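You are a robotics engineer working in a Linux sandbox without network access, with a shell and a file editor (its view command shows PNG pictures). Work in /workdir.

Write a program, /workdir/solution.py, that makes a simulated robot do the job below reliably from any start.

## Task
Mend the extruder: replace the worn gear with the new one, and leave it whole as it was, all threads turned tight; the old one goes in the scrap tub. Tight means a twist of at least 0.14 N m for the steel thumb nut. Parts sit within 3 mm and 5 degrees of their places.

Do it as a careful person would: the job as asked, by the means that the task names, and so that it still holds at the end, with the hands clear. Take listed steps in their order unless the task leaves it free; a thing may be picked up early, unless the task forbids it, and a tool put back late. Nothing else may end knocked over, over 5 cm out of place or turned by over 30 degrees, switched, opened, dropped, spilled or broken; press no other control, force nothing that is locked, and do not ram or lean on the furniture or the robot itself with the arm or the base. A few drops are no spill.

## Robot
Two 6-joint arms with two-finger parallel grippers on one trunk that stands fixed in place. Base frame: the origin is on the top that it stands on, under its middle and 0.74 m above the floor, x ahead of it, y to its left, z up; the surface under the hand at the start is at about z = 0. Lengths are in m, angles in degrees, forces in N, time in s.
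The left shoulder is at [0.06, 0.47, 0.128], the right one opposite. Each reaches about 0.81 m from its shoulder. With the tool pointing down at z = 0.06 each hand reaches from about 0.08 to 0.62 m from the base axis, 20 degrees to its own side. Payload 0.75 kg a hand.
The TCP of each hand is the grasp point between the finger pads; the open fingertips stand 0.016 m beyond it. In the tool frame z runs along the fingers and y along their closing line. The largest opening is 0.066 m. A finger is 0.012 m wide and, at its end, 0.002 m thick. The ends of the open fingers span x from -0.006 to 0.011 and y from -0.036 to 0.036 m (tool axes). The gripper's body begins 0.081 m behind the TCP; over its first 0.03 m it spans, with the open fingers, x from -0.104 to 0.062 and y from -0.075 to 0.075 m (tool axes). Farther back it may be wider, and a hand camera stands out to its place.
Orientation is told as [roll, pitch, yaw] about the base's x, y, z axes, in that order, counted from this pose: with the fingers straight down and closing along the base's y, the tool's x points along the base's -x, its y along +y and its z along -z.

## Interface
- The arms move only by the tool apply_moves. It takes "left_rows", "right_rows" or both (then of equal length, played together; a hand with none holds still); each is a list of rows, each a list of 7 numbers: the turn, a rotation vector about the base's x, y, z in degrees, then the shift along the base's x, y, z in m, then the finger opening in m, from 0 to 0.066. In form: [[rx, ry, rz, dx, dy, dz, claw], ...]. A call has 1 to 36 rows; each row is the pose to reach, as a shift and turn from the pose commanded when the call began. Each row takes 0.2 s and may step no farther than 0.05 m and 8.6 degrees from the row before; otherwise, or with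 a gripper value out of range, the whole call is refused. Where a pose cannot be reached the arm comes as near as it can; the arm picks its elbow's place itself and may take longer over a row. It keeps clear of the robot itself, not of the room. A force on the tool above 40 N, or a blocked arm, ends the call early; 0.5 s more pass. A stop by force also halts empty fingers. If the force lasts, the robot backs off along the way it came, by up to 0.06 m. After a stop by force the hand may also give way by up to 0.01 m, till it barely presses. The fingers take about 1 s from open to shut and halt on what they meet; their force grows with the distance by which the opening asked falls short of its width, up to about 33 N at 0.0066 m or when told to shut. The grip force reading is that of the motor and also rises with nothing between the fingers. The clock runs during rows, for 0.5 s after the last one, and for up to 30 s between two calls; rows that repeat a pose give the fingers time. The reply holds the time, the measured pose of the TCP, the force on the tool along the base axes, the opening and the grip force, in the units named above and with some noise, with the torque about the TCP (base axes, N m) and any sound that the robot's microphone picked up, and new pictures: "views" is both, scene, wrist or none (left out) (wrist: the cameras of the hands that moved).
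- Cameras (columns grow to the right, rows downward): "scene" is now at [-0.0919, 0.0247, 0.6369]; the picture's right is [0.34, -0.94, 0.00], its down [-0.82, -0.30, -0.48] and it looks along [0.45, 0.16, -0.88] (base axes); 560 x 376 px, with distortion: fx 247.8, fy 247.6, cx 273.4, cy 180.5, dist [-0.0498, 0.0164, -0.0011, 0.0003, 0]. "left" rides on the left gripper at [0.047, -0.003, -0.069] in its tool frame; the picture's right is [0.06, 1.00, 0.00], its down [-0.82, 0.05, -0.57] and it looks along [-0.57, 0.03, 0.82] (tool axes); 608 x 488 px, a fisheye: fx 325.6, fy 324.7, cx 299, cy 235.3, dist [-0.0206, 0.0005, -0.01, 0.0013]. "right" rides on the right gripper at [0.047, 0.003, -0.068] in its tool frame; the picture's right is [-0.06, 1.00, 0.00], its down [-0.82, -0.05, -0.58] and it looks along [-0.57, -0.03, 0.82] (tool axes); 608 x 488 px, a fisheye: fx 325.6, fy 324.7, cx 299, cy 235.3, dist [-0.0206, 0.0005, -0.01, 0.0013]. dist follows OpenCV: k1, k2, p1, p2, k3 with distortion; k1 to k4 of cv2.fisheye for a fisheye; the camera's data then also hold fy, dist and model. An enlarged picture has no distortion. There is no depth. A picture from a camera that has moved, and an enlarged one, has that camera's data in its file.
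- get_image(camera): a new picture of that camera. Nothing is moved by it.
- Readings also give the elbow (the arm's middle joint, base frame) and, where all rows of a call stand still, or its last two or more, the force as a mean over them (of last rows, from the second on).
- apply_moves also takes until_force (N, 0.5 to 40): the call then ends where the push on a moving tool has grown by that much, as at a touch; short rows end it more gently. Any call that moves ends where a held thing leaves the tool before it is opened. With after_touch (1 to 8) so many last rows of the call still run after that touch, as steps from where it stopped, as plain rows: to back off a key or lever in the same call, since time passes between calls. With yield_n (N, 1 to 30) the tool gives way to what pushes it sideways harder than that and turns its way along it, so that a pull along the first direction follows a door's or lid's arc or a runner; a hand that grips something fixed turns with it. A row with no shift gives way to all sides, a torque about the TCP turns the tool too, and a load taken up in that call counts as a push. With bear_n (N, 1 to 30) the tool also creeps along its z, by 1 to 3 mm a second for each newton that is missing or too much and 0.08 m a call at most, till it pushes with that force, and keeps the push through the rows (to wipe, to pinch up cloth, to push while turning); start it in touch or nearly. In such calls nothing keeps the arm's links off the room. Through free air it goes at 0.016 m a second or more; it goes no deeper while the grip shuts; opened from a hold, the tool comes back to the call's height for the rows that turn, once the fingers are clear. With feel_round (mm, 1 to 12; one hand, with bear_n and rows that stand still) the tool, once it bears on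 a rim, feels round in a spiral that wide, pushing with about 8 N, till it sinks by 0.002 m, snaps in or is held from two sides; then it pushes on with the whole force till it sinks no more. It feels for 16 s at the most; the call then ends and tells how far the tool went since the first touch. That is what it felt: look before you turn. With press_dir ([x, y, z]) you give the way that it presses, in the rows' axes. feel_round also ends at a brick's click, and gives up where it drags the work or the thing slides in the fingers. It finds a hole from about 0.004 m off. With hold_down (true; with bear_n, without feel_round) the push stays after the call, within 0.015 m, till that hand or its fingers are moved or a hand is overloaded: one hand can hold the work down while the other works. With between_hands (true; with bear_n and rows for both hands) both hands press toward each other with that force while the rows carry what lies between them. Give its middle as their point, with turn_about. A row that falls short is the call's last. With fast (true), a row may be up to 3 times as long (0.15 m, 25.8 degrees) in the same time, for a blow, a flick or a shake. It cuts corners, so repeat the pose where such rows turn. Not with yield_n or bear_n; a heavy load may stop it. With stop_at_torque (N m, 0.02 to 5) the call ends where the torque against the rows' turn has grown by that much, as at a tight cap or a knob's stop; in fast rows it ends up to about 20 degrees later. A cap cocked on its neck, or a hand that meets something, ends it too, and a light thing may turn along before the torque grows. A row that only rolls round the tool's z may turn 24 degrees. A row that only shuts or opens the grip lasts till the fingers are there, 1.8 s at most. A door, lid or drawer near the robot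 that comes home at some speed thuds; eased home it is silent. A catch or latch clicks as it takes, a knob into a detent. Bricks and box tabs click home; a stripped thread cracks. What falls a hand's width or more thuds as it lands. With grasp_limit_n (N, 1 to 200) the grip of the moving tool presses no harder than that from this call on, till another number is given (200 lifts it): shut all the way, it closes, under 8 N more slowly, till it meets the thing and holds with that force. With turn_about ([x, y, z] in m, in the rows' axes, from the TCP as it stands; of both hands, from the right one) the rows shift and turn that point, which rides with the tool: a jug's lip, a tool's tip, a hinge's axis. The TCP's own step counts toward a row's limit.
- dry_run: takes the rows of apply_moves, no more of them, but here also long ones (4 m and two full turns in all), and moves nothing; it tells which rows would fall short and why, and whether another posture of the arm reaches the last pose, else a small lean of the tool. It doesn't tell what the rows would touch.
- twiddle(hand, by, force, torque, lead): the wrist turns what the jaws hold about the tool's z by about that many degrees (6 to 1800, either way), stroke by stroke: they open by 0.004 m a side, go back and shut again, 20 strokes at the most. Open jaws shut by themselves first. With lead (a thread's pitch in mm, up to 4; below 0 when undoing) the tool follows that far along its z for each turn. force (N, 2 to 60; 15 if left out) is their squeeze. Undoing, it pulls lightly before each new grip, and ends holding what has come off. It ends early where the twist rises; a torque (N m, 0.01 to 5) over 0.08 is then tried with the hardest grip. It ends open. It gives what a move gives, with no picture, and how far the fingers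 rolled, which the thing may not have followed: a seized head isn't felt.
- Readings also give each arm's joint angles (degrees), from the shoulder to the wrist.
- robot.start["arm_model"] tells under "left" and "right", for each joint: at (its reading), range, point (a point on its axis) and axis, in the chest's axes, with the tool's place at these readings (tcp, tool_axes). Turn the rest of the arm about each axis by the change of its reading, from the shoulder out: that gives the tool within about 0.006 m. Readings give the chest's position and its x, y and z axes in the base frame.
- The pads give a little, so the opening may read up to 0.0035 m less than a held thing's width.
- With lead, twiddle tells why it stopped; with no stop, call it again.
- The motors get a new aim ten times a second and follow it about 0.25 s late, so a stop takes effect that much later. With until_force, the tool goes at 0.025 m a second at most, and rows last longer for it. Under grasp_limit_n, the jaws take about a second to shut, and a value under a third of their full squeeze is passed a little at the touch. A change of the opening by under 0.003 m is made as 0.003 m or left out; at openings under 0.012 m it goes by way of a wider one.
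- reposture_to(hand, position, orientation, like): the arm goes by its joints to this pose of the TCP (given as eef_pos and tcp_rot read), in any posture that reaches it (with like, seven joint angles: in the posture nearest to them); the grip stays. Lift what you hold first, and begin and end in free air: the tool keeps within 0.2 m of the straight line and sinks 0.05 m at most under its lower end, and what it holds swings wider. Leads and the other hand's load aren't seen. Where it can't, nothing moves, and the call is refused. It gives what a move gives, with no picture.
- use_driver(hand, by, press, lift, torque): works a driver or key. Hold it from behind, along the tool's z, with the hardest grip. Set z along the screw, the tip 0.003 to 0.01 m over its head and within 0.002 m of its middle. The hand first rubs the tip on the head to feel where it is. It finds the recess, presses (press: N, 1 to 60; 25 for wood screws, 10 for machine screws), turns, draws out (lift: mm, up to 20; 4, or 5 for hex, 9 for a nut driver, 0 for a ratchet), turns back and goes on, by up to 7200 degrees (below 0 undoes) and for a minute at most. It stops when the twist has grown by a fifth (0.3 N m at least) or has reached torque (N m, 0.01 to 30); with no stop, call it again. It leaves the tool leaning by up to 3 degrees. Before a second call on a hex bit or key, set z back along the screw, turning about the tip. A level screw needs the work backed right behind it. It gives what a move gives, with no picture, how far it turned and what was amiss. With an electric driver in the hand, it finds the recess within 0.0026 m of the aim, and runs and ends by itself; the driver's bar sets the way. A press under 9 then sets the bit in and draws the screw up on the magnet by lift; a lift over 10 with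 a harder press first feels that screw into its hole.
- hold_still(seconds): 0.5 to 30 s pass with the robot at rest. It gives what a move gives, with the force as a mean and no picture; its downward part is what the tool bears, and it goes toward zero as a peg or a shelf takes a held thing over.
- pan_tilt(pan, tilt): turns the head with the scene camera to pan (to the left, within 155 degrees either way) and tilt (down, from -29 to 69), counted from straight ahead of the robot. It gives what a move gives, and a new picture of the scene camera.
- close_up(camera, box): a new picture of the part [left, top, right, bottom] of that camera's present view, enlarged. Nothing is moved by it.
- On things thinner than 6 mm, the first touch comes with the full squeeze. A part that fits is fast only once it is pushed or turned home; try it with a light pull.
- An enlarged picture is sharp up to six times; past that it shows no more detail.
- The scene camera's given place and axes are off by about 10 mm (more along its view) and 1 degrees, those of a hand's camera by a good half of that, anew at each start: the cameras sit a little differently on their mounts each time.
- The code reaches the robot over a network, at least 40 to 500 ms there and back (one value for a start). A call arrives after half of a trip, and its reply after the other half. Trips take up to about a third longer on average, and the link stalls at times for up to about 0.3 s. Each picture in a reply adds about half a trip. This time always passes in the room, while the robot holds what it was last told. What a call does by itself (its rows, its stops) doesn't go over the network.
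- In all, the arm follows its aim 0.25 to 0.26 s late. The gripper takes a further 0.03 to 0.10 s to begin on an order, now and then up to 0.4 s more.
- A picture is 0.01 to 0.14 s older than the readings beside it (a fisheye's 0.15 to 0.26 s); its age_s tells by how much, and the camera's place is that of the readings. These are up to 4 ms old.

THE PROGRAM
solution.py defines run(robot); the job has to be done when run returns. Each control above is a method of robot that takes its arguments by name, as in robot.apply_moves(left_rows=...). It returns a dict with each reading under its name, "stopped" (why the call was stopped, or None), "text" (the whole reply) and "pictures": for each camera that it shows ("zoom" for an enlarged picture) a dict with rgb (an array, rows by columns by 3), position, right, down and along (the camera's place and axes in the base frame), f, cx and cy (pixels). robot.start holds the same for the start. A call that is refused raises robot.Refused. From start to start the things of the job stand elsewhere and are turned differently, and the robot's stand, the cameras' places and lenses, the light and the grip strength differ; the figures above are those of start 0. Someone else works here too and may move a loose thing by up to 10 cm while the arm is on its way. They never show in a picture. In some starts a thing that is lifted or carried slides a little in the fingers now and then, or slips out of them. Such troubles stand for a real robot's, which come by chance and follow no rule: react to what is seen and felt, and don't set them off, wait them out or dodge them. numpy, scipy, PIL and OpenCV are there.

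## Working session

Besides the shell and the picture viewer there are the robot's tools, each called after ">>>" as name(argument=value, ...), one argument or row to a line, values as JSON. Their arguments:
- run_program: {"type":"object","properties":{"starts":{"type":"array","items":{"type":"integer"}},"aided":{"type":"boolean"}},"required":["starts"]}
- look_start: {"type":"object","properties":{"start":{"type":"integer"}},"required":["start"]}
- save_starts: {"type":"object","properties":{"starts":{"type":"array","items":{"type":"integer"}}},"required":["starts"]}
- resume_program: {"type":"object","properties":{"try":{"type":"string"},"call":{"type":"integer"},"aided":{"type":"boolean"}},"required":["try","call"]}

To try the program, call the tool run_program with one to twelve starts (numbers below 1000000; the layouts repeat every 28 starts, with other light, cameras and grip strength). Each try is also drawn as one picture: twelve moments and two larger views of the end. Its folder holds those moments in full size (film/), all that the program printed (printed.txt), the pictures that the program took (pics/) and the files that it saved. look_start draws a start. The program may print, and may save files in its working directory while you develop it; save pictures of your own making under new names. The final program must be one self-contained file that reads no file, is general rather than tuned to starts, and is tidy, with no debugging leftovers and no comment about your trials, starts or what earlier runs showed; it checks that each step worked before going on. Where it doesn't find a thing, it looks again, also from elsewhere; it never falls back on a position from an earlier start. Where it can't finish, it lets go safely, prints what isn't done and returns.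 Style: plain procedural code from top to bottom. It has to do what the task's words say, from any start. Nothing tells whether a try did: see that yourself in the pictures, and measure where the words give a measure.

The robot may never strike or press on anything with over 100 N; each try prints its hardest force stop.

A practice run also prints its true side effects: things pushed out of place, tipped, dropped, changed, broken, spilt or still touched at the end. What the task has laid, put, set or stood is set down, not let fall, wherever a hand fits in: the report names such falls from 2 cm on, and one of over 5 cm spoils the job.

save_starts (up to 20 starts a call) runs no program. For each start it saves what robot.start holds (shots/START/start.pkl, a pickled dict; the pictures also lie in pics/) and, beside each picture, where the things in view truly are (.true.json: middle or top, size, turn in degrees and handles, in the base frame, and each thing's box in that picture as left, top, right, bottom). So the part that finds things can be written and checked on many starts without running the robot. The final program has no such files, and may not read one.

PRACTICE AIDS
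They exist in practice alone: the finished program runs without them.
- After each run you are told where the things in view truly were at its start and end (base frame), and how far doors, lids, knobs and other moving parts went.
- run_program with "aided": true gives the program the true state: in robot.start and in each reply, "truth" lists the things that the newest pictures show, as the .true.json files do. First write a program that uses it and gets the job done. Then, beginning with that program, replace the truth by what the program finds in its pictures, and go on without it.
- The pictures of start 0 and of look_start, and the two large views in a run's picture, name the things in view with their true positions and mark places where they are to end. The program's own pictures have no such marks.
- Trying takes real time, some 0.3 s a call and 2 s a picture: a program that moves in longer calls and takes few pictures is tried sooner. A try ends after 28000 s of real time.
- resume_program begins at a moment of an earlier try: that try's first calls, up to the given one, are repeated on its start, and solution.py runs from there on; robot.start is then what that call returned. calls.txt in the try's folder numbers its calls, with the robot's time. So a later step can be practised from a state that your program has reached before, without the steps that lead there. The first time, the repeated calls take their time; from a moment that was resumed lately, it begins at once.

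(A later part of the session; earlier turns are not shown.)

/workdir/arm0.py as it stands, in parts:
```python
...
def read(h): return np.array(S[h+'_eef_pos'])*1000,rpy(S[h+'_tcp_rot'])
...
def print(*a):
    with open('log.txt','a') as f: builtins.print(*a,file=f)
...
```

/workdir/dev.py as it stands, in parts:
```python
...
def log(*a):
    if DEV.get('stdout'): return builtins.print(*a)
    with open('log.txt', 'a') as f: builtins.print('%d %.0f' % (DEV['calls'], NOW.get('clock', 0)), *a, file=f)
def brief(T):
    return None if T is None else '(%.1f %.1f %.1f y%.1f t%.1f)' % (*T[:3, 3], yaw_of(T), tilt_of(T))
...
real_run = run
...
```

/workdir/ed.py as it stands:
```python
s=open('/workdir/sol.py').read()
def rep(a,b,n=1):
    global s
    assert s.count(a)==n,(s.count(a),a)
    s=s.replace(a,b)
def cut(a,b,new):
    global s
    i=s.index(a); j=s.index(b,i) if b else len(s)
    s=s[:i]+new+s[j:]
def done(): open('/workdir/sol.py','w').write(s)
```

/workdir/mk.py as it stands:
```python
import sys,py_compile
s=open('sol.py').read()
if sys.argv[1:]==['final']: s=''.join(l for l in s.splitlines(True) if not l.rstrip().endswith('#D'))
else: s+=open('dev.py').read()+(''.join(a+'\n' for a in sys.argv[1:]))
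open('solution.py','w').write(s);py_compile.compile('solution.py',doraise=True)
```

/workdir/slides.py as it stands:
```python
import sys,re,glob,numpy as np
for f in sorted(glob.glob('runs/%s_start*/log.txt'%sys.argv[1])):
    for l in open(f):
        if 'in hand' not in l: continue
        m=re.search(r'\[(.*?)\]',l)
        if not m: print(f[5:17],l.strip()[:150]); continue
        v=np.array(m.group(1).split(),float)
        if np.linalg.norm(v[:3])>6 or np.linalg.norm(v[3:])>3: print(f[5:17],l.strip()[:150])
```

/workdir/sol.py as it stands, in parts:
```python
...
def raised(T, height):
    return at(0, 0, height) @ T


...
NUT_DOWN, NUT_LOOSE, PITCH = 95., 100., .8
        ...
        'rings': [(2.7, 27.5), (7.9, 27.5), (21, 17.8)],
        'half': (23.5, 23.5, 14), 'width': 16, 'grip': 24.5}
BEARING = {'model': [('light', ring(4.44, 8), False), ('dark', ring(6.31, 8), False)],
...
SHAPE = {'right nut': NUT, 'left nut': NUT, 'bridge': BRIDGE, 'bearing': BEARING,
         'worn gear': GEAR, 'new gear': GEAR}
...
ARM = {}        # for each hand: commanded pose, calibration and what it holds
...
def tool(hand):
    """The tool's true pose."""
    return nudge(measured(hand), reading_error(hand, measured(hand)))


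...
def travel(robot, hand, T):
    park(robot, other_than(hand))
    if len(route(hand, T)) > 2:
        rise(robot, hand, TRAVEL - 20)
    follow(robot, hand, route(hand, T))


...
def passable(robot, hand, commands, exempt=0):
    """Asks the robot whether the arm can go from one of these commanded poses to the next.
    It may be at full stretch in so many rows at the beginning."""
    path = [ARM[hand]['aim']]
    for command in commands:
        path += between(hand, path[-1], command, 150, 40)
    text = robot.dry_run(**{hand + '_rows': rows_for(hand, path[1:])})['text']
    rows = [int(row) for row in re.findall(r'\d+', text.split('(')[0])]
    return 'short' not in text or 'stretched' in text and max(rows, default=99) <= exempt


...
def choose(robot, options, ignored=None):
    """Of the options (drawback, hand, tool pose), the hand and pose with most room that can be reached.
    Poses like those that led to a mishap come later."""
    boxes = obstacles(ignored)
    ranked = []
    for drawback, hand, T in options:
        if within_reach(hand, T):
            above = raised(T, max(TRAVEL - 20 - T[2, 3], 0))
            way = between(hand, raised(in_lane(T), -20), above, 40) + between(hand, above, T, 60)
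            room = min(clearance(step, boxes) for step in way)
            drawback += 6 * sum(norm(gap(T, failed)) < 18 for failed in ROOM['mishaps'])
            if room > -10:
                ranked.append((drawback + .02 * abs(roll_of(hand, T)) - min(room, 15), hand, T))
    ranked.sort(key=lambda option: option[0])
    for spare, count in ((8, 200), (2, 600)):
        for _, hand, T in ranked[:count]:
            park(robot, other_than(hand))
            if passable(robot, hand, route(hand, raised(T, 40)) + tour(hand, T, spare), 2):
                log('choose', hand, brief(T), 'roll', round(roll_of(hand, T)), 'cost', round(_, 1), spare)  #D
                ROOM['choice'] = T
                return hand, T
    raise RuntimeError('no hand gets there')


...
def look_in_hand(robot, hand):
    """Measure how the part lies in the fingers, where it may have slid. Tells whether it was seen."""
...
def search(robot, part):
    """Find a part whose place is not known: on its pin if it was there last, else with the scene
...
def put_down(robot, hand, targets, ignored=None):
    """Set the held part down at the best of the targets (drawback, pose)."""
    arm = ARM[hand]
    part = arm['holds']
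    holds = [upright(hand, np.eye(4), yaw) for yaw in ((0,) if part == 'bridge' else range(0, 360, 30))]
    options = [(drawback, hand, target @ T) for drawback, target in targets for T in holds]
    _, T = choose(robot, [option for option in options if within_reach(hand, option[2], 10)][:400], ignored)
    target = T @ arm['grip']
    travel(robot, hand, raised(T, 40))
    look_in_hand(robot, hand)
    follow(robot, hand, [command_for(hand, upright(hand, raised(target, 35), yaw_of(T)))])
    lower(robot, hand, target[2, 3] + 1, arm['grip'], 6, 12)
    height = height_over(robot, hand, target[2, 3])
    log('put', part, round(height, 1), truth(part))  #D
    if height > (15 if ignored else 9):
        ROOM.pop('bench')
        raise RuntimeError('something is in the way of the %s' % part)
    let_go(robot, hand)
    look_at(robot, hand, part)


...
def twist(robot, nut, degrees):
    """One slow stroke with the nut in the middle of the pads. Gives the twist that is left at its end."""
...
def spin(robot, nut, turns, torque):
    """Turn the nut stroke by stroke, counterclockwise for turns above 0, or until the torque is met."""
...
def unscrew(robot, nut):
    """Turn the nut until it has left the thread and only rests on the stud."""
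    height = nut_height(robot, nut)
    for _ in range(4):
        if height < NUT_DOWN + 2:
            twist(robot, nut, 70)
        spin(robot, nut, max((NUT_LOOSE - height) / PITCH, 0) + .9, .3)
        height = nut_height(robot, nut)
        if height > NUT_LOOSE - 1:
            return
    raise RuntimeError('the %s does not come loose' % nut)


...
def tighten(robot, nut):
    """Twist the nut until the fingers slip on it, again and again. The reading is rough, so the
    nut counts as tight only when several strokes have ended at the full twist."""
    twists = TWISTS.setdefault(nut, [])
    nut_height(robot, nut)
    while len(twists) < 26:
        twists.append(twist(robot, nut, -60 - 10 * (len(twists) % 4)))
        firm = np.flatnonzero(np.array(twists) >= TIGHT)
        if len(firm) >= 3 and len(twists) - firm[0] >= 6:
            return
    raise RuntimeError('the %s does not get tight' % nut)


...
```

```bash
cd /workdir && grep -v "  fit " runs/036_start146/log.txt | sed -n '/STAGE scrap/,/STAGE mount new/p' | cut -c1-200 | head -40
```

```text
253 473 ==== STAGE scrap worn gear real 770
258 482 tub (133.9 95.8 30.0 y-4.0 t0.0) T(123 75 4 y-95.0 tNone) (123 75 15 y-95.0 t0)
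258 482 leaflet (284.0 -101.2 0.0 y0.6 t0.0) 159 T(264 -70 142 y-90.0 t0)
259 482 choose left (110.2 -59.2 84.5 y-90.0 t0.0) roll -5 cost -12.7 8
262 491 mount left 111 0.5 [ 0.21 -0.08  0.22 -1.24 -8.54  7.74]
262 491 bearings left 207 0.69 change [-0.08  3.47 -0.06 13.64 24.14  3.62]
265 496 bearings left 248 0.78 change [-0.29  0.03 -0.09  1.71  0.19 -0.26]
265 496 look worn gear (110.4 -56.3 48.5 y0.7 t0.6) T(95 -78 62 y-90.0 t0)
266 499   approach [-1.25 -0.08 -0.17 -1.24 -1.48  3.96]
267 499 bearings left 262 0.81 change [-0.16 -0.04  0.08 -0.13 -0.04 -1.04]
267 499 look worn gear (110.5 -56.2 48.9 y0.7 t1.0) T(95 -78 62 y-90.0 t0)
268 503   approach [-1.47 -0.03 -0.03 -0.18 -1.84  5.67]
269 506   approach [-0.87 -0.03 -0.07 -0.48  1.06 -3.33]
270 508   lower [111.  -59.9  96.8] [-1.8 -0.9  3.7] [-0.3, -1.8, 5.2]
271 509   lower [110.8 -58.8  87.8] [-1.6 -2.   7.7] [-0.4, -5.1, 3.5]
272 510   lower [110.8 -58.4  87.2] [-1.6 -2.4  6.8] [0.4, 13.6, -1.0]
273 511   lower [110.7 -58.8  86.9] [-1.5 -2.   5.6] [0.9, 2.4, 3.0]
274 512   lower [110.6 -59.1  84.7] [-1.4 -1.7  6.3] [0.6, -2.9, 3.5]
275 514 gripped worn gear 14.7 [ 1.   0.1 -0.  -0.1 -0.5 -1.3] 20.2
348 517 TROUBLE scrap worn gear no hand gets there T(95 -78 121 y-90.0 t0)
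353 544 choose left (70.0 187.6 35.3 y-90.0 t0.3) roll -2 cost -26.5 8
355 550 in hand worn gear [-0.32  0.03  0.46 -0.07  0.03 -0.91] (71.8 193.6 38.4 y1.1 t0.3) T(54 171 52 y-88.0 t1)
357 553   lower [ 70.9 193.7  28.2] [-0.9 -3.3  0.9] [1.1, -0.9, 4.3]
358 554   lower [ 70.6 194.6  21.7] [-0.6 -4.2  1.4] [0.0, -0.2, 4.5]
359 556   lower [ 70.2 195.   15.7] [-0.2 -4.5  1.4] [0.5, -0.8, 5.4]
360 557   lower [ 70.2 194.8   9.1] [-0.2 -4.4  2. ] [1.0, -0.2, 4.1]
361 558   lower [ 70.3 194.2   3.8] [-0.3 -3.8  1.3] [-0.4, -0.8, 4.8]
362 559   lower [ 70.2 194.5   1.6] [-0.2 -4.1  1.2] [-0.7, 0.0, 5.4]
363 560   lower [ 70.1 194.7   0.7] [-0.1 -4.3  0.6] [0.7, 3.0, 10.0]
364 562   lower [ 70.1 194.1   0.6] [-0.1 -3.8 -0.8] [0.2, 3.2, 15.3]
364 562 put worn gear 0.6 T(53 171 14 y-88.0 t1)
368 566 look worn gear (70.4 193.7 -0.7 y1.0 t0.7) T(53 172 14 y-88.0 t0)
373 574 tub (134.2 96.0 30.0 y-3.9 t0.0) T(123 75 4 y-95.0 tNone) (123 75 15 y-95.0 t0)
373 574 leaflet (284.0 -101.2 0.0 y0.6 t0.0) 159 T(264 -70 142 y-90.0 t0)
374 574 choose left (70.7 191.1 35.8 y-90.0 t0.0) roll -2 cost -13.0 8
377 582 look worn gear (70.3 193.2 -0.7 y1.2 t0.8) T(53 172 14 y-88.0 t0)
378 586   approach [-0.61 -0.19 -0.19  0.52 -1.54 -2.78]
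379 586 look worn gear (70.1 194.0 0.6 y1.3 t0.5) T(53 172 14 y-88.0 t0)
380 589   approach [-0.63 -0.08 -0.39  0.44 -1.52 -1.75]
381 592   approach [-0.68 -0.09  0.21 -0.36  0.48 -0.25]
```

```bash
cd /workdir && grep -v "  fit \|bearings" runs/036_start147/log.txt | awk '($1>=538 && $1<=600) || ($1>=662 && $1<=735)' | grep -v "  lower\|approach" | cut -c1-190
```

```text
542 905 thread left nut 0 True T(95 34 108 y-78.0 t0) (95 -74 101 y4.0 t0)
547 910 seat left nut -0.5 T(95 34 106 y-79.0 t0) (95 -74 101 y4.0 t0)
551 914 look left nut (101.8 46.2 99.7 y9.7 t0.7) T(95 34 106 y-79.0 t0) (95 -74 101 y4.0 t0)
554 916 look left nut (101.8 45.5 99.8 y9.7 t0.6) T(95 34 106 y-79.0 t0) (95 -74 101 y4.0 t0)
570 916 range [-150, 150]
578 936   stroke [ 0.6 -0.1  0.9] [-0.6  0.1] 16.8 False T(95 34 105 y-18.0 t0) (95 -74 101 y4.0 t0)
580 944   stroke [ 0.4 -0.1  0.9] [-0.8  0.4] 16.8 False T(95 34 104 y41.0 t0) (95 -74 101 y4.0 t0)
582 952   stroke [-0.2  0.2  0.9] [-0.7  0.2] 16.8 False T(95 34 104 y108.0 t0) (95 -74 101 y4.0 t0)
584 961   stroke [-0.   0.9  0.6] [-0.8  0.5] 16.8 False T(95 34 103 y170.0 t0) (95 -74 101 y4.0 t0)
586 969   stroke [-0.8  0.5  0.4] [-0.5 -0.1] 17.1 False T(95 34 102 y-130.0 t0) (95 -74 101 y4.0 t0)
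588 978   stroke [-0.1 -1.8  0.2] [ 0.4 -1.3] 16.8 False T(95 34 102 y-68.0 t0) (95 -74 101 y4.0 t0)
590 986   stroke [ 1.2 -0.3  1.2] [-0.6  0.3] 16.8 False T(95 34 101 y-5.0 t0) (95 -74 101 y4.0 t0)
592 990   TEXT ['stopped in row 8 (right hand): the torque grew by the amount asked; the commanded pose is now the measured one']
592 993   stroke [0.3 1.1 1.6] [-0.2 -0.6] 16.8 True T(95 34 101 y-97.0 t0) (95 -74 101 y4.0 t0)
599 1006 look left nut (101.8 46.0 95.1 y-1.4 t0.4) T(95 34 101 y-97.0 t0) (95 -74 101 y4.0 t0)
599 1006 ==== STAGE tighten right nut real 1636
662 1124 ==== STAGE tighten left nut real 1787
666 1133 look left nut (101.8 46.4 94.7 y-1.4 t0.5) T(95 34 101 y-97.0 t0) (95 -74 101 y-2.0 t0)
676 1153 twist left nut -60 0.17 -1.2 16.5 T(95 34 101 y-153.0 t0) (95 -74 101 y-2.0 t0)
687 1173 twist left nut -70 0.13 -1.2 16.8 T(95 34 101 y-153.0 t0) (95 -74 101 y-2.0 t0)
698 1192 twist left nut -80 0.2 -1.1 16.8 T(95 34 101 y-153.0 t0) (95 -74 101 y-2.0 t0)
708 1212 twist left nut -90 0.18 -1.6 16.8 T(95 34 101 y-166.0 t0) (95 -74 101 y-2.0 t0)
719 1232 twist left nut -60 0.11 -0.9 16.8 T(95 34 101 y-166.0 t0) (95 -74 101 y-2.0 t0)
731 1256 twist left nut -70 0.11 -0.8 16.8 T(95 34 101 y-166.0 t0) (95 -74 101 y-2.0 t0)
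734 1260 ==== STAGE withdraw hands real 1970
```

```bash
cd /workdir && python3 mk.py "
def main(robot):
    st = pickle.load(open('/workdir/runs/036_start147/s0734.pkl', 'rb')); restore(st); NOW.update(robot.start)
    for nut in ('left nut', 'right nut'):
        nut_height(robot, nut)
        straddle(robot, nut, PAD[0])
        fingers(robot, 'right', 0)
        axis = ARM['right']['aim'] @ at(PAD[0], 0, 0)
        for a in range(3, 100, 3):
            send(robot, 'right', [axis @ at(0, 0, 0, -a) @ at(-PAD[0], 0, 0)])
            m = NOW['right_moment'][2]; lag = gap(measured('right'), ARM['right']['aim'])[2].round(1)
            if a % 6 == 0: robot.get_image(camera='right')
            log('undo', nut, a, m, lag, truth(nut) if a % 6 == 0 else '')
        leave_nut(robot)
"
```

```text
(no output)
```

>>> resume_program(
  try="036_start147",
  call=734,
  aided=true,
)

```text
start 147: the program ran to its end; ended at 1365 s after 122 calls; force stops 0; side effects: none; picture: runs/037_start147/film.png
truly, at the start (base frame, m): new gear middle [0.027, -0.296, 0.014], turned 119.0 degrees; gear bridge middle [0.095, -0.02, 0.09], turned -90.0 degrees; steel thumb nut middle [0.095, 0.034, 0.101], turned -90.0 degrees; steel thumb nut middle [0.095, -0.074, 0.101], turned -90.0 degrees; worn gear middle [0.095, -0.028, 0.062], turned -90.0 degrees; scrap tub top [0.095, 0.25, 0.004], turned -90.0 degrees
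truly, at the end (base frame, m): new gear middle [0.095, -0.028, 0.062], turned 108.0 degrees; gear bridge middle [0.095, -0.02, 0.09], turned -90.0 degrees; steel thumb nut middle [0.095, 0.034, 0.101], turned -144.0 degrees; steel thumb nut middle [0.095, -0.074, 0.101], turned 41.0 degrees; worn gear middle [0.102, 0.252, 0.018], turned -91.0 degrees; scrap tub top [0.095, 0.25, 0.004], turned -90.0 degrees; leaflet middle [0.255, -0.026, 0.142], turned -94.0 degrees; gear holder middle [0.105, -0.21, 0.009], turned -90.0 degrees; scrap tub middle [0.095, 0.25, 0.015], turned -90.0 degrees
```

```bash
cd /workdir && grep "undo" runs/037_start147/log.txt | awk '{printf "%s %s a=%s M=%s lag=%s %s %s\n",$4,"",$6,$7,$8,$12,$17}' | pr -2 -t -w 130
```

```text
left  a=3 M=-0.06 lag=0.4					 right	a=3 M=-0.07 lag=0.8
left  a=6 M=-0.07 lag=0.6 y-166.0 y-2.0				 right	a=6 M=-0.07 lag=0.7 y-144.0 y-1.0
left  a=9 M=-0.1 lag=0.5					 right	a=9 M=-0.1 lag=0.6
left  a=12 M=-0.13 lag=0.8 y-166.0 y-2.0			 right	a=12 M=-0.14 lag=0.8 y-144.0 y-1.0
left  a=15 M=-0.09 lag=0.5					 right	a=15 M=-0.17 lag=1.1
left  a=18 M=-0.1 lag=0.5 y-166.0 y-2.0				 right	a=18 M=-0.13 lag=0.9 y-144.0 y0.0
left  a=21 M=-0.06 lag=0.6					 right	a=21 M=-0.1 lag=0.5
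left  a=24 M=-0.1 lag=0.5 y-166.0 y-2.0				 right	a=24 M=-0.11 lag=0.8 y-144.0 y1.0
left  a=27 M=-0.15 lag=0.7					 right	a=27 M=-0.07 lag=0.6
left  a=30 M=-0.14 lag=0.6 y-166.0 y-2.0			 right	a=30 M=-0.14 lag=0.5 y-144.0 y2.0
left  a=33 M=-0.15 lag=0.7					 right	a=33 M=-0.09 lag=0.4
left  a=36 M=-0.1 lag=0.5 y-166.0 y-2.0				 right	a=36 M=-0.1 lag=0.5 y-144.0 y2.0
left  a=39 M=-0.06 lag=0.6					 right	a=39 M=-0.12 lag=0.8
left  a=42 M=-0.05 lag=0.1 y-165.0 y-2.0			 right	a=42 M=-0.1 lag=0.6 y-144.0 y2.0
left  a=45 M=-0.08 lag=0.1					 right	a=45 M=-0.09 lag=0.5
left  a=48 M=-0.06 lag=0.2 y-165.0 y-2.0			 right	a=48 M=-0.08 lag=0.8 y-144.0 y3.0
left  a=51 M=-0.11 lag=0.5					 right	a=51 M=-0.12 lag=0.7
left  a=54 M=-0.12 lag=0.7 y-165.0 y-2.0			 right	a=54 M=-0.07 lag=0.3 y-144.0 y4.0
left  a=57 M=-0.09 lag=0.3					 right	a=57 M=-0.09 lag=0.6
left  a=60 M=-0.09 lag=0.7 y-165.0 y-2.0			 right	a=60 M=-0.08 lag=0.8 y-144.0 y5.0
left  a=63 M=-0.12 lag=0.6					 right	a=63 M=-0.15 lag=0.7
left  a=66 M=-0.1 lag=0.6 y-165.0 y-2.0				 right	a=66 M=-0.17 lag=1.0 y-144.0 y7.0
left  a=69 M=-0.13 lag=0.6					 right	a=69 M=-0.15 lag=0.6
left  a=72 M=-0.19 lag=0.9 y-165.0 y-2.0			 right	a=72 M=-0.09 lag=0.7 y-144.0 y13.0
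left  a=75 M=-0.16 lag=0.9					 right	a=75 M=-0.09 lag=0.7
left  a=78 M=-0.12 lag=1.0 y-164.0 y-2.0			 right	a=78 M=-0.09 lag=0.2 y-144.0 y20.0
left  a=81 M=-0.12 lag=0.5					 right	a=81 M=-0.09 lag=0.3
left  a=84 M=-0.12 lag=0.7 y-158.0 y-2.0			 right	a=84 M=-0.1 lag=0.5 y-144.0 y25.0
left  a=87 M=-0.16 lag=0.6					 right	a=87 M=-0.05 lag=0.2
left  a=90 M=-0.14 lag=0.8 y-152.0 y-2.0			 right	a=90 M=-0.03 lag=0.1 y-144.0 y32.0
left  a=93 M=-0.2 lag=0.6					 right	a=93 M=-0.1 lag=0.3
left  a=96 M=-0.17 lag=0.7 y-146.0 y-2.0			 right	a=96 M=-0.02 lag=0.0 y-144.0 y38.0
left  a=99 M=-0.14 lag=0.9					 right	a=99 M=-0.12 lag=0.2
```

```bash
cd /workdir && python3 - <<'EOF'
import glob,re,numpy as np
R=[]
for f in sorted(glob.glob('runs/03[1-6]_start*/log.txt')):
    L=open(f).read().split('\n')
    g=[float(l.split()[-1]) for l in L if ' gripped ' in l]
    t=[float(l.split()[6]) for l in L if re.search(r' twist \w+ nut -',l)]
    if g and t: R.append((np.median(g),f[5:17],t))
for g,f,t in sorted(R)[:16]+sorted(R)[-4:]: print('%.1f'%g,f,'firm %.2f mean %.3f'%(np.mean(np.array(t)>=.14),np.mean(t)),*t)
print(np.round([r[0] for r in sorted(R)]))
EOF
```

```text
19.9 036_start146 firm 0.40 mean 0.129 0.15 0.17 0.11 0.1 0.16 0.12 0.12 0.14 0.12 0.17 0.1 0.11 0.11 0.1 0.15
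21.0 034_start113 firm 0.69 mean 0.156 0.18 0.18 0.17 0.22 0.17 0.19 0.11 0.18 0.13 0.08 0.17 0.09 0.16
21.1 032_start99/ firm 0.50 mean 0.146 0.16 0.13 0.09 0.16 0.21 0.19 0.1 0.12 0.15 0.19 0.13 0.12 0.12 0.18
21.9 036_start141 firm 0.47 mean 0.135 0.11 0.11 0.12 0.17 0.21 0.14 0.09 0.16 0.16 0.1 0.09 0.18 0.08 0.15 0.13 0.19 0.1
22.0 036_start143 firm 0.57 mean 0.144 0.08 0.09 0.15 0.16 0.19 0.12 0.1 0.2 0.17 0.11 0.16 0.15 0.2 0.13
22.0 036_start147 firm 0.50 mean 0.143 0.17 0.11 0.11 0.14 0.17 0.12 0.17 0.13 0.2 0.18 0.11 0.11
22.1 034_start117 firm 0.38 mean 0.129 0.11 0.18 0.06 0.12 0.11 0.21 0.12 0.11 0.11 0.2 0.15 0.09 0.17 0.09 0.18 0.05
23.1 036_start149 firm 0.83 mean 0.160 0.18 0.18 0.11 0.15 0.12 0.21 0.15 0.15 0.17 0.2 0.16 0.14
23.2 031_start59/ firm 0.35 mean 0.120 0.1 0.11 0.1 0.16 0.1 0.11 0.09 0.24 0.05 0.15 0.1 0.11 0.11 0.1 0.06 0.12 0.13 0.15 0.16 0.09 0.14 0.15 0.14
24.1 031_start45/ firm 0.75 mean 0.163 0.18 0.17 0.14 0.2 0.13 0.12 0.2 0.19 0.07 0.15 0.15 0.26
24.9 032_start92/ firm 0.92 mean 0.172 0.16 0.14 0.22 0.19 0.26 0.14 0.17 0.11 0.14 0.18 0.21 0.14
25.9 031_start62/ firm 0.69 mean 0.156 0.08 0.15 0.14 0.22 0.12 0.1 0.17 0.19 0.17 0.2 0.2 0.08 0.21
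26.1 032_start86/ firm 0.69 mean 0.160 0.12 0.18 0.17 0.13 0.17 0.18 0.2 0.16 0.17 0.12 0.12 0.16 0.2
27.0 031_start68/ firm 0.69 mean 0.157 0.07 0.16 0.16 0.15 0.12 0.11 0.16 0.19 0.19 0.12 0.22 0.18 0.21
29.0 034_start118 firm 0.67 mean 0.150 0.18 0.06 0.16 0.15 0.23 0.15 0.14 0.13 0.2 0.16 0.11 0.13
29.9 034_start116 firm 0.75 mean 0.167 0.21 0.18 0.15 0.1 0.1 0.22 0.17 0.15 0.21 0.23 0.12 0.16
33.0 036_start148 firm 0.92 mean 0.186 0.18 0.14 0.31 0.21 0.23 0.21 0.2 0.15 0.19 0.17 0.15 0.09
33.1 034_start119 firm 0.92 mean 0.213 0.15 0.25 0.2 0.28 0.21 0.12 0.21 0.2 0.2 0.35 0.17 0.22
33.1 034_start121 firm 1.00 mean 0.258 0.34 0.25 0.25 0.26 0.25 0.31 0.26 0.2 0.26 0.26 0.24 0.22
33.2 033_start98/ firm 0.77 mean 0.183 0.21 0.15 0.14 0.17 0.31 0.13 0.11 0.21 0.2 0.19 0.14 0.11 0.31
[20. 21. 21. 22. 22. 22. 22. 23. 23. 24. 25. 26. 26. 27. 29. 30. 30. 31.
 31. 31. 32. 33. 33. 33. 33. 33. 33. 33. 33. 33. 33. 33. 33. 33. 33. 33.
 33. 33. 33. 33. 33. 33.]
```

```bash
cd /workdir && python3 - <<'EOF'
exec(open('/workdir/ed.py').read())
rep("while len(twists) < 26:", "while len(twists) < 30:")
rep("if len(firm) >= 3 and len(twists) - firm[0] >= 6:", "if len(firm) >= 5 and len(twists) - firm[0] >= 6:")
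rep('''        if height < NUT_DOWN + 2:
            twist(robot, nut, 70)
        spin(robot, nut, max((NUT_LOOSE - height) / PITCH, 0) + .9, .3)
''', '''        if height < NUT_DOWN + 2:
            twist(robot, nut, 70)
            height = NUT_DOWN
        spin(robot, nut, max((NUT_LOOSE - height) / PITCH, .4) + .4, .3)
''')
rep('''    rows = [int(row)''', '''    if 'short' in text and exempt: log('  dry', text[:200])  #D
    rows = [int(row)''')
done()
EOF
python3 mk.py "def main(robot): resume(robot,'036_start146/s0253.pkl',6)"
```

```text
(no output)
```

>>> resume_program(
  try="036_start146",
  call=253,
  aided=true,
)

```text
start 146: the program ran to its end; ended at 556 s after 45 calls; force stops 0; side effects: none; picture: runs/038_start146/film.png
truly, at the start (base frame, m): new gear middle [0.012, -0.198, 0.014], turned 32.0 degrees; gear bridge middle [0.095, -0.07, 0.09], turned -90.0 degrees; steel thumb nut middle [0.095, -0.016, 0.101], turned -90.0 degrees; steel thumb nut middle [0.095, -0.124, 0.101], turned -90.0 degrees; worn gear middle [0.095, -0.078, 0.062], turned -90.0 degrees; scrap tub top [0.123, 0.075, 0.004], turned -95.0 degrees; leaflet middle [0.264, -0.07, 0.142], turned -90.0 degrees; gear holder middle [0.105, -0.26, 0.009], turned -90.0 degrees; scrap tub middle [0.123, 0.075, 0.015], turned -95.0 degrees
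truly, at the end (base frame, m): new gear middle [0.012, -0.198, 0.014], turned 32.0 degrees; gear bearing middle [-0.016, -0.251, 0.004], turned -121.0 degrees; gear bridge middle [-0.055, -0.241, 0.005], turned -91.0 degrees; steel thumb nut middle [-0.005, -0.292, 0.006], turned -51.0 degrees; steel thumb nut middle [0.035, -0.263, 0.006], turned 141.0 degrees; worn gear middle [0.117, 0.075, 0.018], turned -63.0 degrees; scrap tub top [0.123, 0.075, 0.004], turned -95.0 degrees; gear holder middle [0.105, -0.26, 0.009], turned -90.0 degrees; leaflet middle [0.264, -0.07, 0.142], turned -90.0 degrees; scrap tub middle [0.123, 0.075, 0.015], turned -95.0 degrees
```

```bash
cd /workdir && grep "dry\|TROUBLE\|choose" runs/038_start146/log.txt | cut -c1-230 | awk 'NR<12 || NR>68'
```

```text
259 482 choose left (110.2 -59.2 84.5 y-90.0 t0.0) roll -5 cost -12.7 8
277 522   dry left hand would fall short: row 2 (row 2: the arm is stretched; short by 0.009 m and 0.0 degrees; another posture of the arm reaches the last pose)
277 522 choose left (135.3 93.7 39.3 y-64.1 t0.9) roll 14 cost -14.7 8
```

```bash
cd /workdir && sed -i 's/tour(hand, T, spare), 2):/tour(hand, T, spare), 3):/' sol.py
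python3 mk.py "
def main(robot):
    global STEPS
    STEPS = [(look_over, 'bench')] + [(move_aside, 'new gear')] * 12
    real_run(robot)
"
```

```text
(no output)
```

>>> run_program(
  starts=[112,115,142,149,45],
  aided=true,
)

```text
start 112: the program ran to its end; ended at 590 s after 404 calls; force stops 0; side effects: none; picture: runs/039_start112/film.png
truly, at the start (base frame, m): new gear middle [0.009, 0.126, 0.014], turned -104.0 degrees; gear bridge middle [0.095, -0.02, 0.09], turned -90.0 degrees; steel thumb nut middle [0.095, 0.034, 0.101], turned -90.0 degrees; steel thumb nut middle [0.095, -0.074, 0.101], turned -90.0 degrees; worn gear middle [0.095, -0.028, 0.062], turned -90.0 degrees; scrap tub top [0.095, 0.25, 0.004], turned -90.0 degrees; leaflet middle [0.265, -0.016, 0.142], turned -89.0 degrees; scrap tub middle [0.095, 0.25, 0.015], turned -90.0 degrees
truly, at the end (base frame, m): new gear middle [0.127, 0.143, 0.014], turned 63.0 degrees; gear bridge middle [0.095, -0.02, 0.09], turned -90.0 degrees; steel thumb nut middle [0.095, 0.034, 0.101], turned -90.0 degrees; steel thumb nut middle [0.095, -0.074, 0.101], turned -90.0 degrees; worn gear middle [0.095, -0.028, 0.062], turned -90.0 degrees; scrap tub top [0.095, 0.25, 0.004], turned -90.0 degrees; scrap tub middle [0.095, 0.25, 0.015], turned -90.0 degrees; gear holder middle [0.105, -0.21, 0.009], turned -90.0 degrees; leaflet middle [0.265, -0.016, 0.142], turned -89.0 degrees
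The gear is replaced and both nuts are tight.

start 115: the program ran to its end; ended at 622 s after 446 calls; force stops 0; side effects: none; picture: runs/039_start115/film.png
truly, at the start (base frame, m): new gear middle [0.061, 0.115, 0.014], turned 78.0 degrees; gear bridge middle [0.095, -0.02, 0.09], turned -90.0 degrees; steel thumb nut middle [0.095, 0.034, 0.101], turned -90.0 degrees; steel thumb nut middle [0.095, -0.074, 0.101], turned -90.0 degrees; worn gear middle [0.095, -0.028, 0.062], turned -90.0 degrees; scrap tub top [0.095, 0.25, 0.004], turned -90.0 degrees; leaflet middle [0.258, 0.021, 0.142], turned -90.0 degrees; scrap tub middle [0.095, 0.25, 0.015], turned -90.0 degrees
truly, at the end (base frame, m): new gear middle [0.126, 0.145, 0.014], turned -61.0 degrees; gear bridge middle [0.095, -0.02, 0.09], turned -90.0 degrees; steel thumb nut middle [0.095, 0.034, 0.101], turned -90.0 degrees; steel thumb nut middle [0.095, -0.074, 0.101], turned -90.0 degrees; worn gear middle [0.095, -0.028, 0.062], turned -90.0 degrees; scrap tub top [0.095, 0.25, 0.004], turned -90.0 degrees; scrap tub middle [0.095, 0.25, 0.015], turned -90.0 degrees; gear holder middle [0.105, -0.21, 0.009], turned -90.0 degrees; leaflet middle [0.258, 0.021, 0.142], turned -90.0 degrees
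The gear is replaced and both nuts are tight.

start 142: the program ran to its end; ended at 404 s after 355 calls; force stops 0; side effects: none; picture: runs/039_start142/film.png
truly, at the start (base frame, m): new gear middle [0.014, -0.259, 0.014], turned 176.0 degrees; gear bridge middle [0.095, -0.02, 0.09], turned -90.0 degrees; steel thumb nut middle [0.095, 0.034, 0.101], turned -90.0 degrees; steel thumb nut middle [0.095, -0.074, 0.101], turned -90.0 degrees; worn gear middle [0.095, -0.028, 0.062], turned -90.0 degrees; scrap tub top [0.095, 0.25, 0.004], turned -90.0 degrees
truly, at the end (base frame, m): new gear middle [0.072, -0.285, 0.014], turned 167.0 degrees; gear bridge middle [0.095, -0.02, 0.09], turned -90.0 degrees; steel thumb nut middle [0.095, 0.034, 0.101], turned -90.0 degrees; steel thumb nut middle [0.095, -0.074, 0.101], turned -90.0 degrees; worn gear middle [0.095, -0.028, 0.062], turned -90.0 degrees; scrap tub top [0.095, 0.25, 0.004], turned -90.0 degrees; scrap tub middle [0.095, 0.25, 0.015], turned -90.0 degrees; gear holder middle [0.105, -0.21, 0.009], turned -90.0 degrees; leaflet middle [0.269, 0.014, 0.142], turned -89.0 degrees
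The gear is replaced and both nuts are tight.

start 149: the program ran to its end; ended at 455 s after 373 calls; force stops 0; side effects: none; picture: runs/039_start149/film.png
truly, at the start (base frame, m): new gear middle [-0.006, -0.296, 0.014], turned -7.0 degrees; gear bridge middle [0.095, -0.12, 0.09], turned -90.0 degrees; steel thumb nut middle [0.095, -0.066, 0.101], turned -90.0 degrees; steel thumb nut middle [0.095, -0.174, 0.101], turned -90.0 degrees; worn gear middle [0.095, -0.128, 0.062], turned -90.0 degrees; scrap tub top [0.095, 0.15, 0.004], turned -90.0 degrees; leaflet middle [0.242, -0.141, 0.142], turned -94.0 degrees; gear holder middle [0.105, -0.31, 0.009], turned -90.0 degrees
truly, at the end (base frame, m): new gear middle [-0.015, -0.328, 0.014], turned -5.0 degrees; gear bridge middle [0.095, -0.12, 0.09], turned -90.0 degrees; steel thumb nut middle [0.095, -0.066, 0.101], turned -90.0 degrees; steel thumb nut middle [0.095, -0.174, 0.101], turned -90.0 degrees; worn gear middle [0.095, -0.128, 0.062], turned -90.0 degrees; scrap tub top [0.095, 0.15, 0.004], turned -90.0 degrees; leaflet middle [0.242, -0.141, 0.142], turned -94.0 degrees; gear holder middle [0.105, -0.31, 0.009], turned -90.0 degrees; scrap tub middle [0.095, 0.15, 0.015], turned -90.0 degrees
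The gear is replaced and both nuts are tight.

start 45: the program ran to its end; ended at 494 s after 504 calls; force stops 0; side effects: none; picture: runs/039_start45/film.png
truly, at the start (base frame, m): new gear middle [0.17, -0.364, 0.014], turned -137.0 degrees; gear bridge middle [0.095, -0.12, 0.09], turned -90.0 degrees; steel thumb nut middle [0.095, -0.066, 0.101], turned -90.0 degrees; steel thumb nut middle [0.095, -0.174, 0.101], turned -90.0 degrees; worn gear middle [0.095, -0.128, 0.062], turned -90.0 degrees; scrap tub top [0.095, 0.15, 0.004], turned -90.0 degrees; leaflet middle [0.252, -0.087, 0.142], turned -94.0 degrees; gear holder middle [0.105, -0.31, 0.009], turned -90.0 degrees
truly, at the end (base frame, m): new gear middle [-0.032, -0.336, 0.014], turned 131.0 degrees; gear bridge middle [0.095, -0.12, 0.09], turned -90.0 degrees; steel thumb nut middle [0.095, -0.066, 0.101], turned -90.0 degrees; steel thumb nut middle [0.095, -0.174, 0.101], turned -90.0 degrees; worn gear middle [0.095, -0.128, 0.062], turned -90.0 degrees; scrap tub top [0.095, 0.15, 0.004], turned -90.0 degrees; gear holder middle [0.105, -0.31, 0.009], turned -90.0 degrees; leaflet middle [0.252, -0.087, 0.142], turned -94.0 degrees; scrap tub middle [0.095, 0.15, 0.015], turned -90.0 degrees
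The gear is replaced and both nuts are tight.
```

```bash
cd /workdir && python3 slides.py 039; grep -H "TROUBLE\|TEXT\|END" runs/039_start*/log.txt | sed 's/runs\///; s/\/log.txt//; s/the commanded pose is now the measured one//' | cut -c1-170 | head -50
```

```text
039_start149 333 405 in hand new gear [-0.79 -0.73 -0.63  0.24 -0.11 -3.17] (-30.2 -329.9 0.4 y-6.0 t0.9) T(-16 -326 14 y-5.0 t1)
039_start112:125 202 TROUBLE move_aside new gear something is in the way of the new gear T(125 143 41 y-56.0 t0)
039_start112:404 590 END real 651
039_start115:294 413 TROUBLE move_aside new gear the new gear is not where it was T(39 146 14 y-117.0 t0)
039_start115:354 495 TROUBLE move_aside new gear something is in the way of the new gear T(126 144 40 y-91.0 t1)
039_start115:446 622 END real 678
039_start142:355 404 END real 472
039_start149:373 455 END real 540
039_start45:504 494 END real 602
```

```bash
cd /workdir && grep -v "  fit " runs/039_start112/log.txt | awk '$1>=112 && $1<=142' | cut -c1-170;  grep -v "  fit " runs/039_start115/log.txt | awk '$1>=345 && $1<=354' | cut -c1-170
```

```text
112 185   approach [-0.53 -0.16 -0.14  0.93 -0.09 -1.27]
113 185 look new gear (130.1 140.4 1.6 y61.4 t0.4) T(126 142 14 y-44.0 t0)
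114 189   approach [-0.43 -0.15 -0.45  0.22 -0.52 -2.15]
115 190   lower [130.  138.5  46.8] [-0.5 -1.3  0.9] [0.4, -1.3, 5.0]
116 191   lower [129.9 138.7  41.6] [-0.4 -1.5  1.1] [0.3, -2.2, 5.7]
117 193   lower [129.9 138.5  39.1] [-0.4 -1.3  1.2] [0.4, -0.4, 5.9]
118 194 gripped new gear 14.7 [ 0.5  0.2 -0.1 -0.7  0.8  0.6] 33.1
120 196 choose left (129.4 138.5 37.2 y-90.0 t0.1) roll -12 cost -4.2 8
122 198 in hand new gear [ 0.12 -0.94 -0.39 -0.12  0.22 -1.65] (129.7 145.2 29.1 y51.4 t1.9) T(126 147 41 y-55.0 t1)
124 202   lower [129.5 141.5  28.4] [ 0.6 -1.1  0.6] [0.1, -1.4, 3.7]
125 202 in hand new gear [-0.06  0.03 -0.51 -0.01 -0.04 -0.03] (129.5 141.4 28.4 y50.3 t0.6) T(125 143 41 y-56.0 t0)
125 202 put new gear 28.4 T(125 143 41 y-56.0 t0)
125 202 TROUBLE move_aside new gear something is in the way of the new gear T(125 143 41 y-56.0 t0)
133 213 tub (95.5 244.5 30.0 y-0.0 t0.0) T(95 250 4 y-90.0 tNone) (95 250 15 y-90.0 t0)
133 213 leaflet (271.2 -19.2 0.0 y0.6 t0.0) 214 T(265 -16 142 y-89.0 t0)
134 213 choose left (131.0 138.7 38.8 y-60.0 t0.9) roll 17 cost -4.1 8
136 222 in hand new gear [ 0.6   0.14  0.91 -0.05  0.26  0.18] (129.7 142.3 40.7 y81.5 t1.2) T(126 144 53 y-25.0 t0)
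138 225   lower [130.4 141.7  28.5] [-0.5 -1.3  0.5] [-0.4, -1.9, 5.2]
139 226   lower [130.4 141.3  22.2] [-0.5 -0.9  0.8] [1.0, -1.0, 4.2]
140 228   lower [130.6 140.8  16.4] [-0.7 -0.5  0.6] [0.3, -1.3, 4.6]
141 229   lower [130.1 141.4  10. ] [-0.2 -1.   1. ] [0.0, -1.8, 6.0]
142 230   lower [130.2 141.    4.1] [-0.3 -0.6  0.9] [0.1, -1.8, 5.2]
345 486   lower [129.7 138.9  37.2] [-0.6 -0.6  0.7] [0.7, -2.3, 4.9]
346 488   lower [129.5 138.8  36. ] [-0.4 -0.5  0.4] [1.1, -2.5, 4.5]
347 489 gripped new gear 14.7 [ 0.2  0.   0.1 -0.8  0.1 -0.5] 33.1
349 490 choose left (130.2 138.0 36.0 y-60.0 t0.5) roll 18 cost -4.1 8
351 492 in hand new gear [ 0.5  -0.07 -2.08 -0.58 -0.14  0.33] (127.9 146.9 28.6 y27.2 t2.5) T(125 150 43 y-91.0 t1)
353 495   lower [129.2 140.3  26.8] [ 0.7 -0.   2.3] [-0.9, -3.2, 2.7]
354 495 in hand new gear [-0.23 -0.03 -0.98  0.03 -0.1  -0.11] (129.2 140.2 26.7 y26.2 t0.3) T(126 144 40 y-91.0 t1)
354 495 put new gear 26.7 T(126 144 40 y-91.0 t1)
354 495 TROUBLE move_aside new gear something is in the way of the new gear T(126 144 40 y-91.0 t1)
```

```bash
cd /workdir && python3 - <<'EOF'
exec(open('/workdir/ed.py').read())
rep('''    travel(robot, hand, raised(T, 40))
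    look_in_hand(robot, hand)''','''    travel(robot, hand, raised(T, 60))
    look_in_hand(robot, hand)''')
done()
import sys,re,glob,numpy as np
D={}
for f in sorted(glob.glob('runs/03[0-9]_start*/log.txt')):
    for l in open(f):
        m=re.search(r'in hand ([a-z ]+?) \[(.*?)\]',l)
        if m: D.setdefault(m.group(1).split()[-1],[]).append((np.array(m.group(2).split(),float),f[5:17]))
for k,v in D.items():
    z=np.array([a[0][5] for a in v]); print(k,len(z),'z sd %.2f'%z.std(),'lowest',[(a[1],a[0][5]) for a in sorted(v,key=lambda a:a[0][5])[:9]], 'lat max',np.sort([np.hypot(*a[0][3:5]) for a in v])[-3:].round(1), 'tilt max',np.sort([np.hypot(*a[0][:2]) for a in v])[-3:].round(1))
EOF
```

```text
gear 138 z sd 1.15 lowest [('034_start112', np.float64(-6.6)), ('036_start112', np.float64(-5.0)), ('036_start142', np.float64(-4.89)), ('036_start149', np.float64(-4.73)), ('030_start45/', np.float64(-3.7)), ('036_start115', np.float64(-3.67)), ('039_start149', np.float64(-3.17)), ('039_start149', np.float64(-2.3)), ('039_start149', np.float64(-1.97))] lat max [1.6 1.7 2.6] tilt max [2.4 2.9 3. ]
bearing 62 z sd 0.51 lowest [('036_start149', np.float64(-2.26)), ('030_start41/', np.float64(-2.09)), ('031_start45/', np.float64(-1.13)), ('034_start115', np.float64(-0.78)), ('032_start108', np.float64(-0.76)), ('036_start112', np.float64(-0.5)), ('031_start61/', np.float64(-0.42)), ('036_start112', np.float64(-0.4)), ('036_start149', np.float64(-0.38))] lat max [1.5 1.6 1.6] tilt max [0.9 1.2 1.7]
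bridge 61 z sd 0.66 lowest [('032_start85/', np.float64(-2.49)), ('034_start115', np.float64(-1.67)), ('031_start67/', np.float64(-1.39)), ('036_start115', np.float64(-1.35)), ('036_start145', np.float64(-1.13)), ('031_start59/', np.float64(-0.97)), ('036_start148', np.float64(-0.93)), ('036_start112', np.float64(-0.9)), ('036_start141', np.float64(-0.55))] lat max [2.1 2.3 2.6] tilt max [16.4 17.8 18. ]
nut 121 z sd 0.53 lowest [('036_start112', np.float64(-2.77)), ('036_start145', np.float64(-2.09)), ('034_start112', np.float64(-1.86)), ('036_start141', np.float64(-0.94)), ('033_start98/', np.float64(-0.88)), ('036_start143', np.float64(-0.88)), ('036_start141', np.float64(-0.62)), ('036_start115', np.float64(-0.59)), ('036_start143', np.float64(-0.57))] lat max [1.7 2.1 2.1] tilt max [1.4 2.7 3.9]
```

```bash
cd /workdir && sed -i "s/'half': (23.5, 23.5, 14), 'width': 16, 'grip': 24.5}/'half': (23.5, 23.5, 14), 'width': 16, 'grip': 23.7}/" sol.py && cat > stress.py <<'EOF'
def main(robot):
    global send, STEPS
    STEPS = STEPS[:-2]
    rng = np.random.default_rng(int(abs(sum(robot.start['left_joint angles']) * 1000 + 77777 * robot.start['right_eef_pos'][0])) + SEED)
    plain = send
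    left = [3]
    def send(robot, hand, commands, width=None, torque=None):
        arm = ARM[hand]
        part = arm['holds']
        if part and left[0] and width is None and len(commands) > 2 and rng.random() < .07:
            left[0] -= 1
            commands = commands[:rng.integers(2, len(commands) + 1)]
            plain(robot, hand, commands)
            log('DROP', part, brief(tool(hand) @ arm['grip']))
            plain(robot, hand, [arm['aim']], SHAPE[part]['width'] + 12)
            plain(robot, hand, [arm['aim']], 0)
            raise RuntimeError('the held thing left the tool')
        return plain(robot, hand, commands, width, torque)
    real_run(robot)
EOF
python3 mk.py "SEED=0" "$(cat stress.py)"
```

```text
(no output)
```

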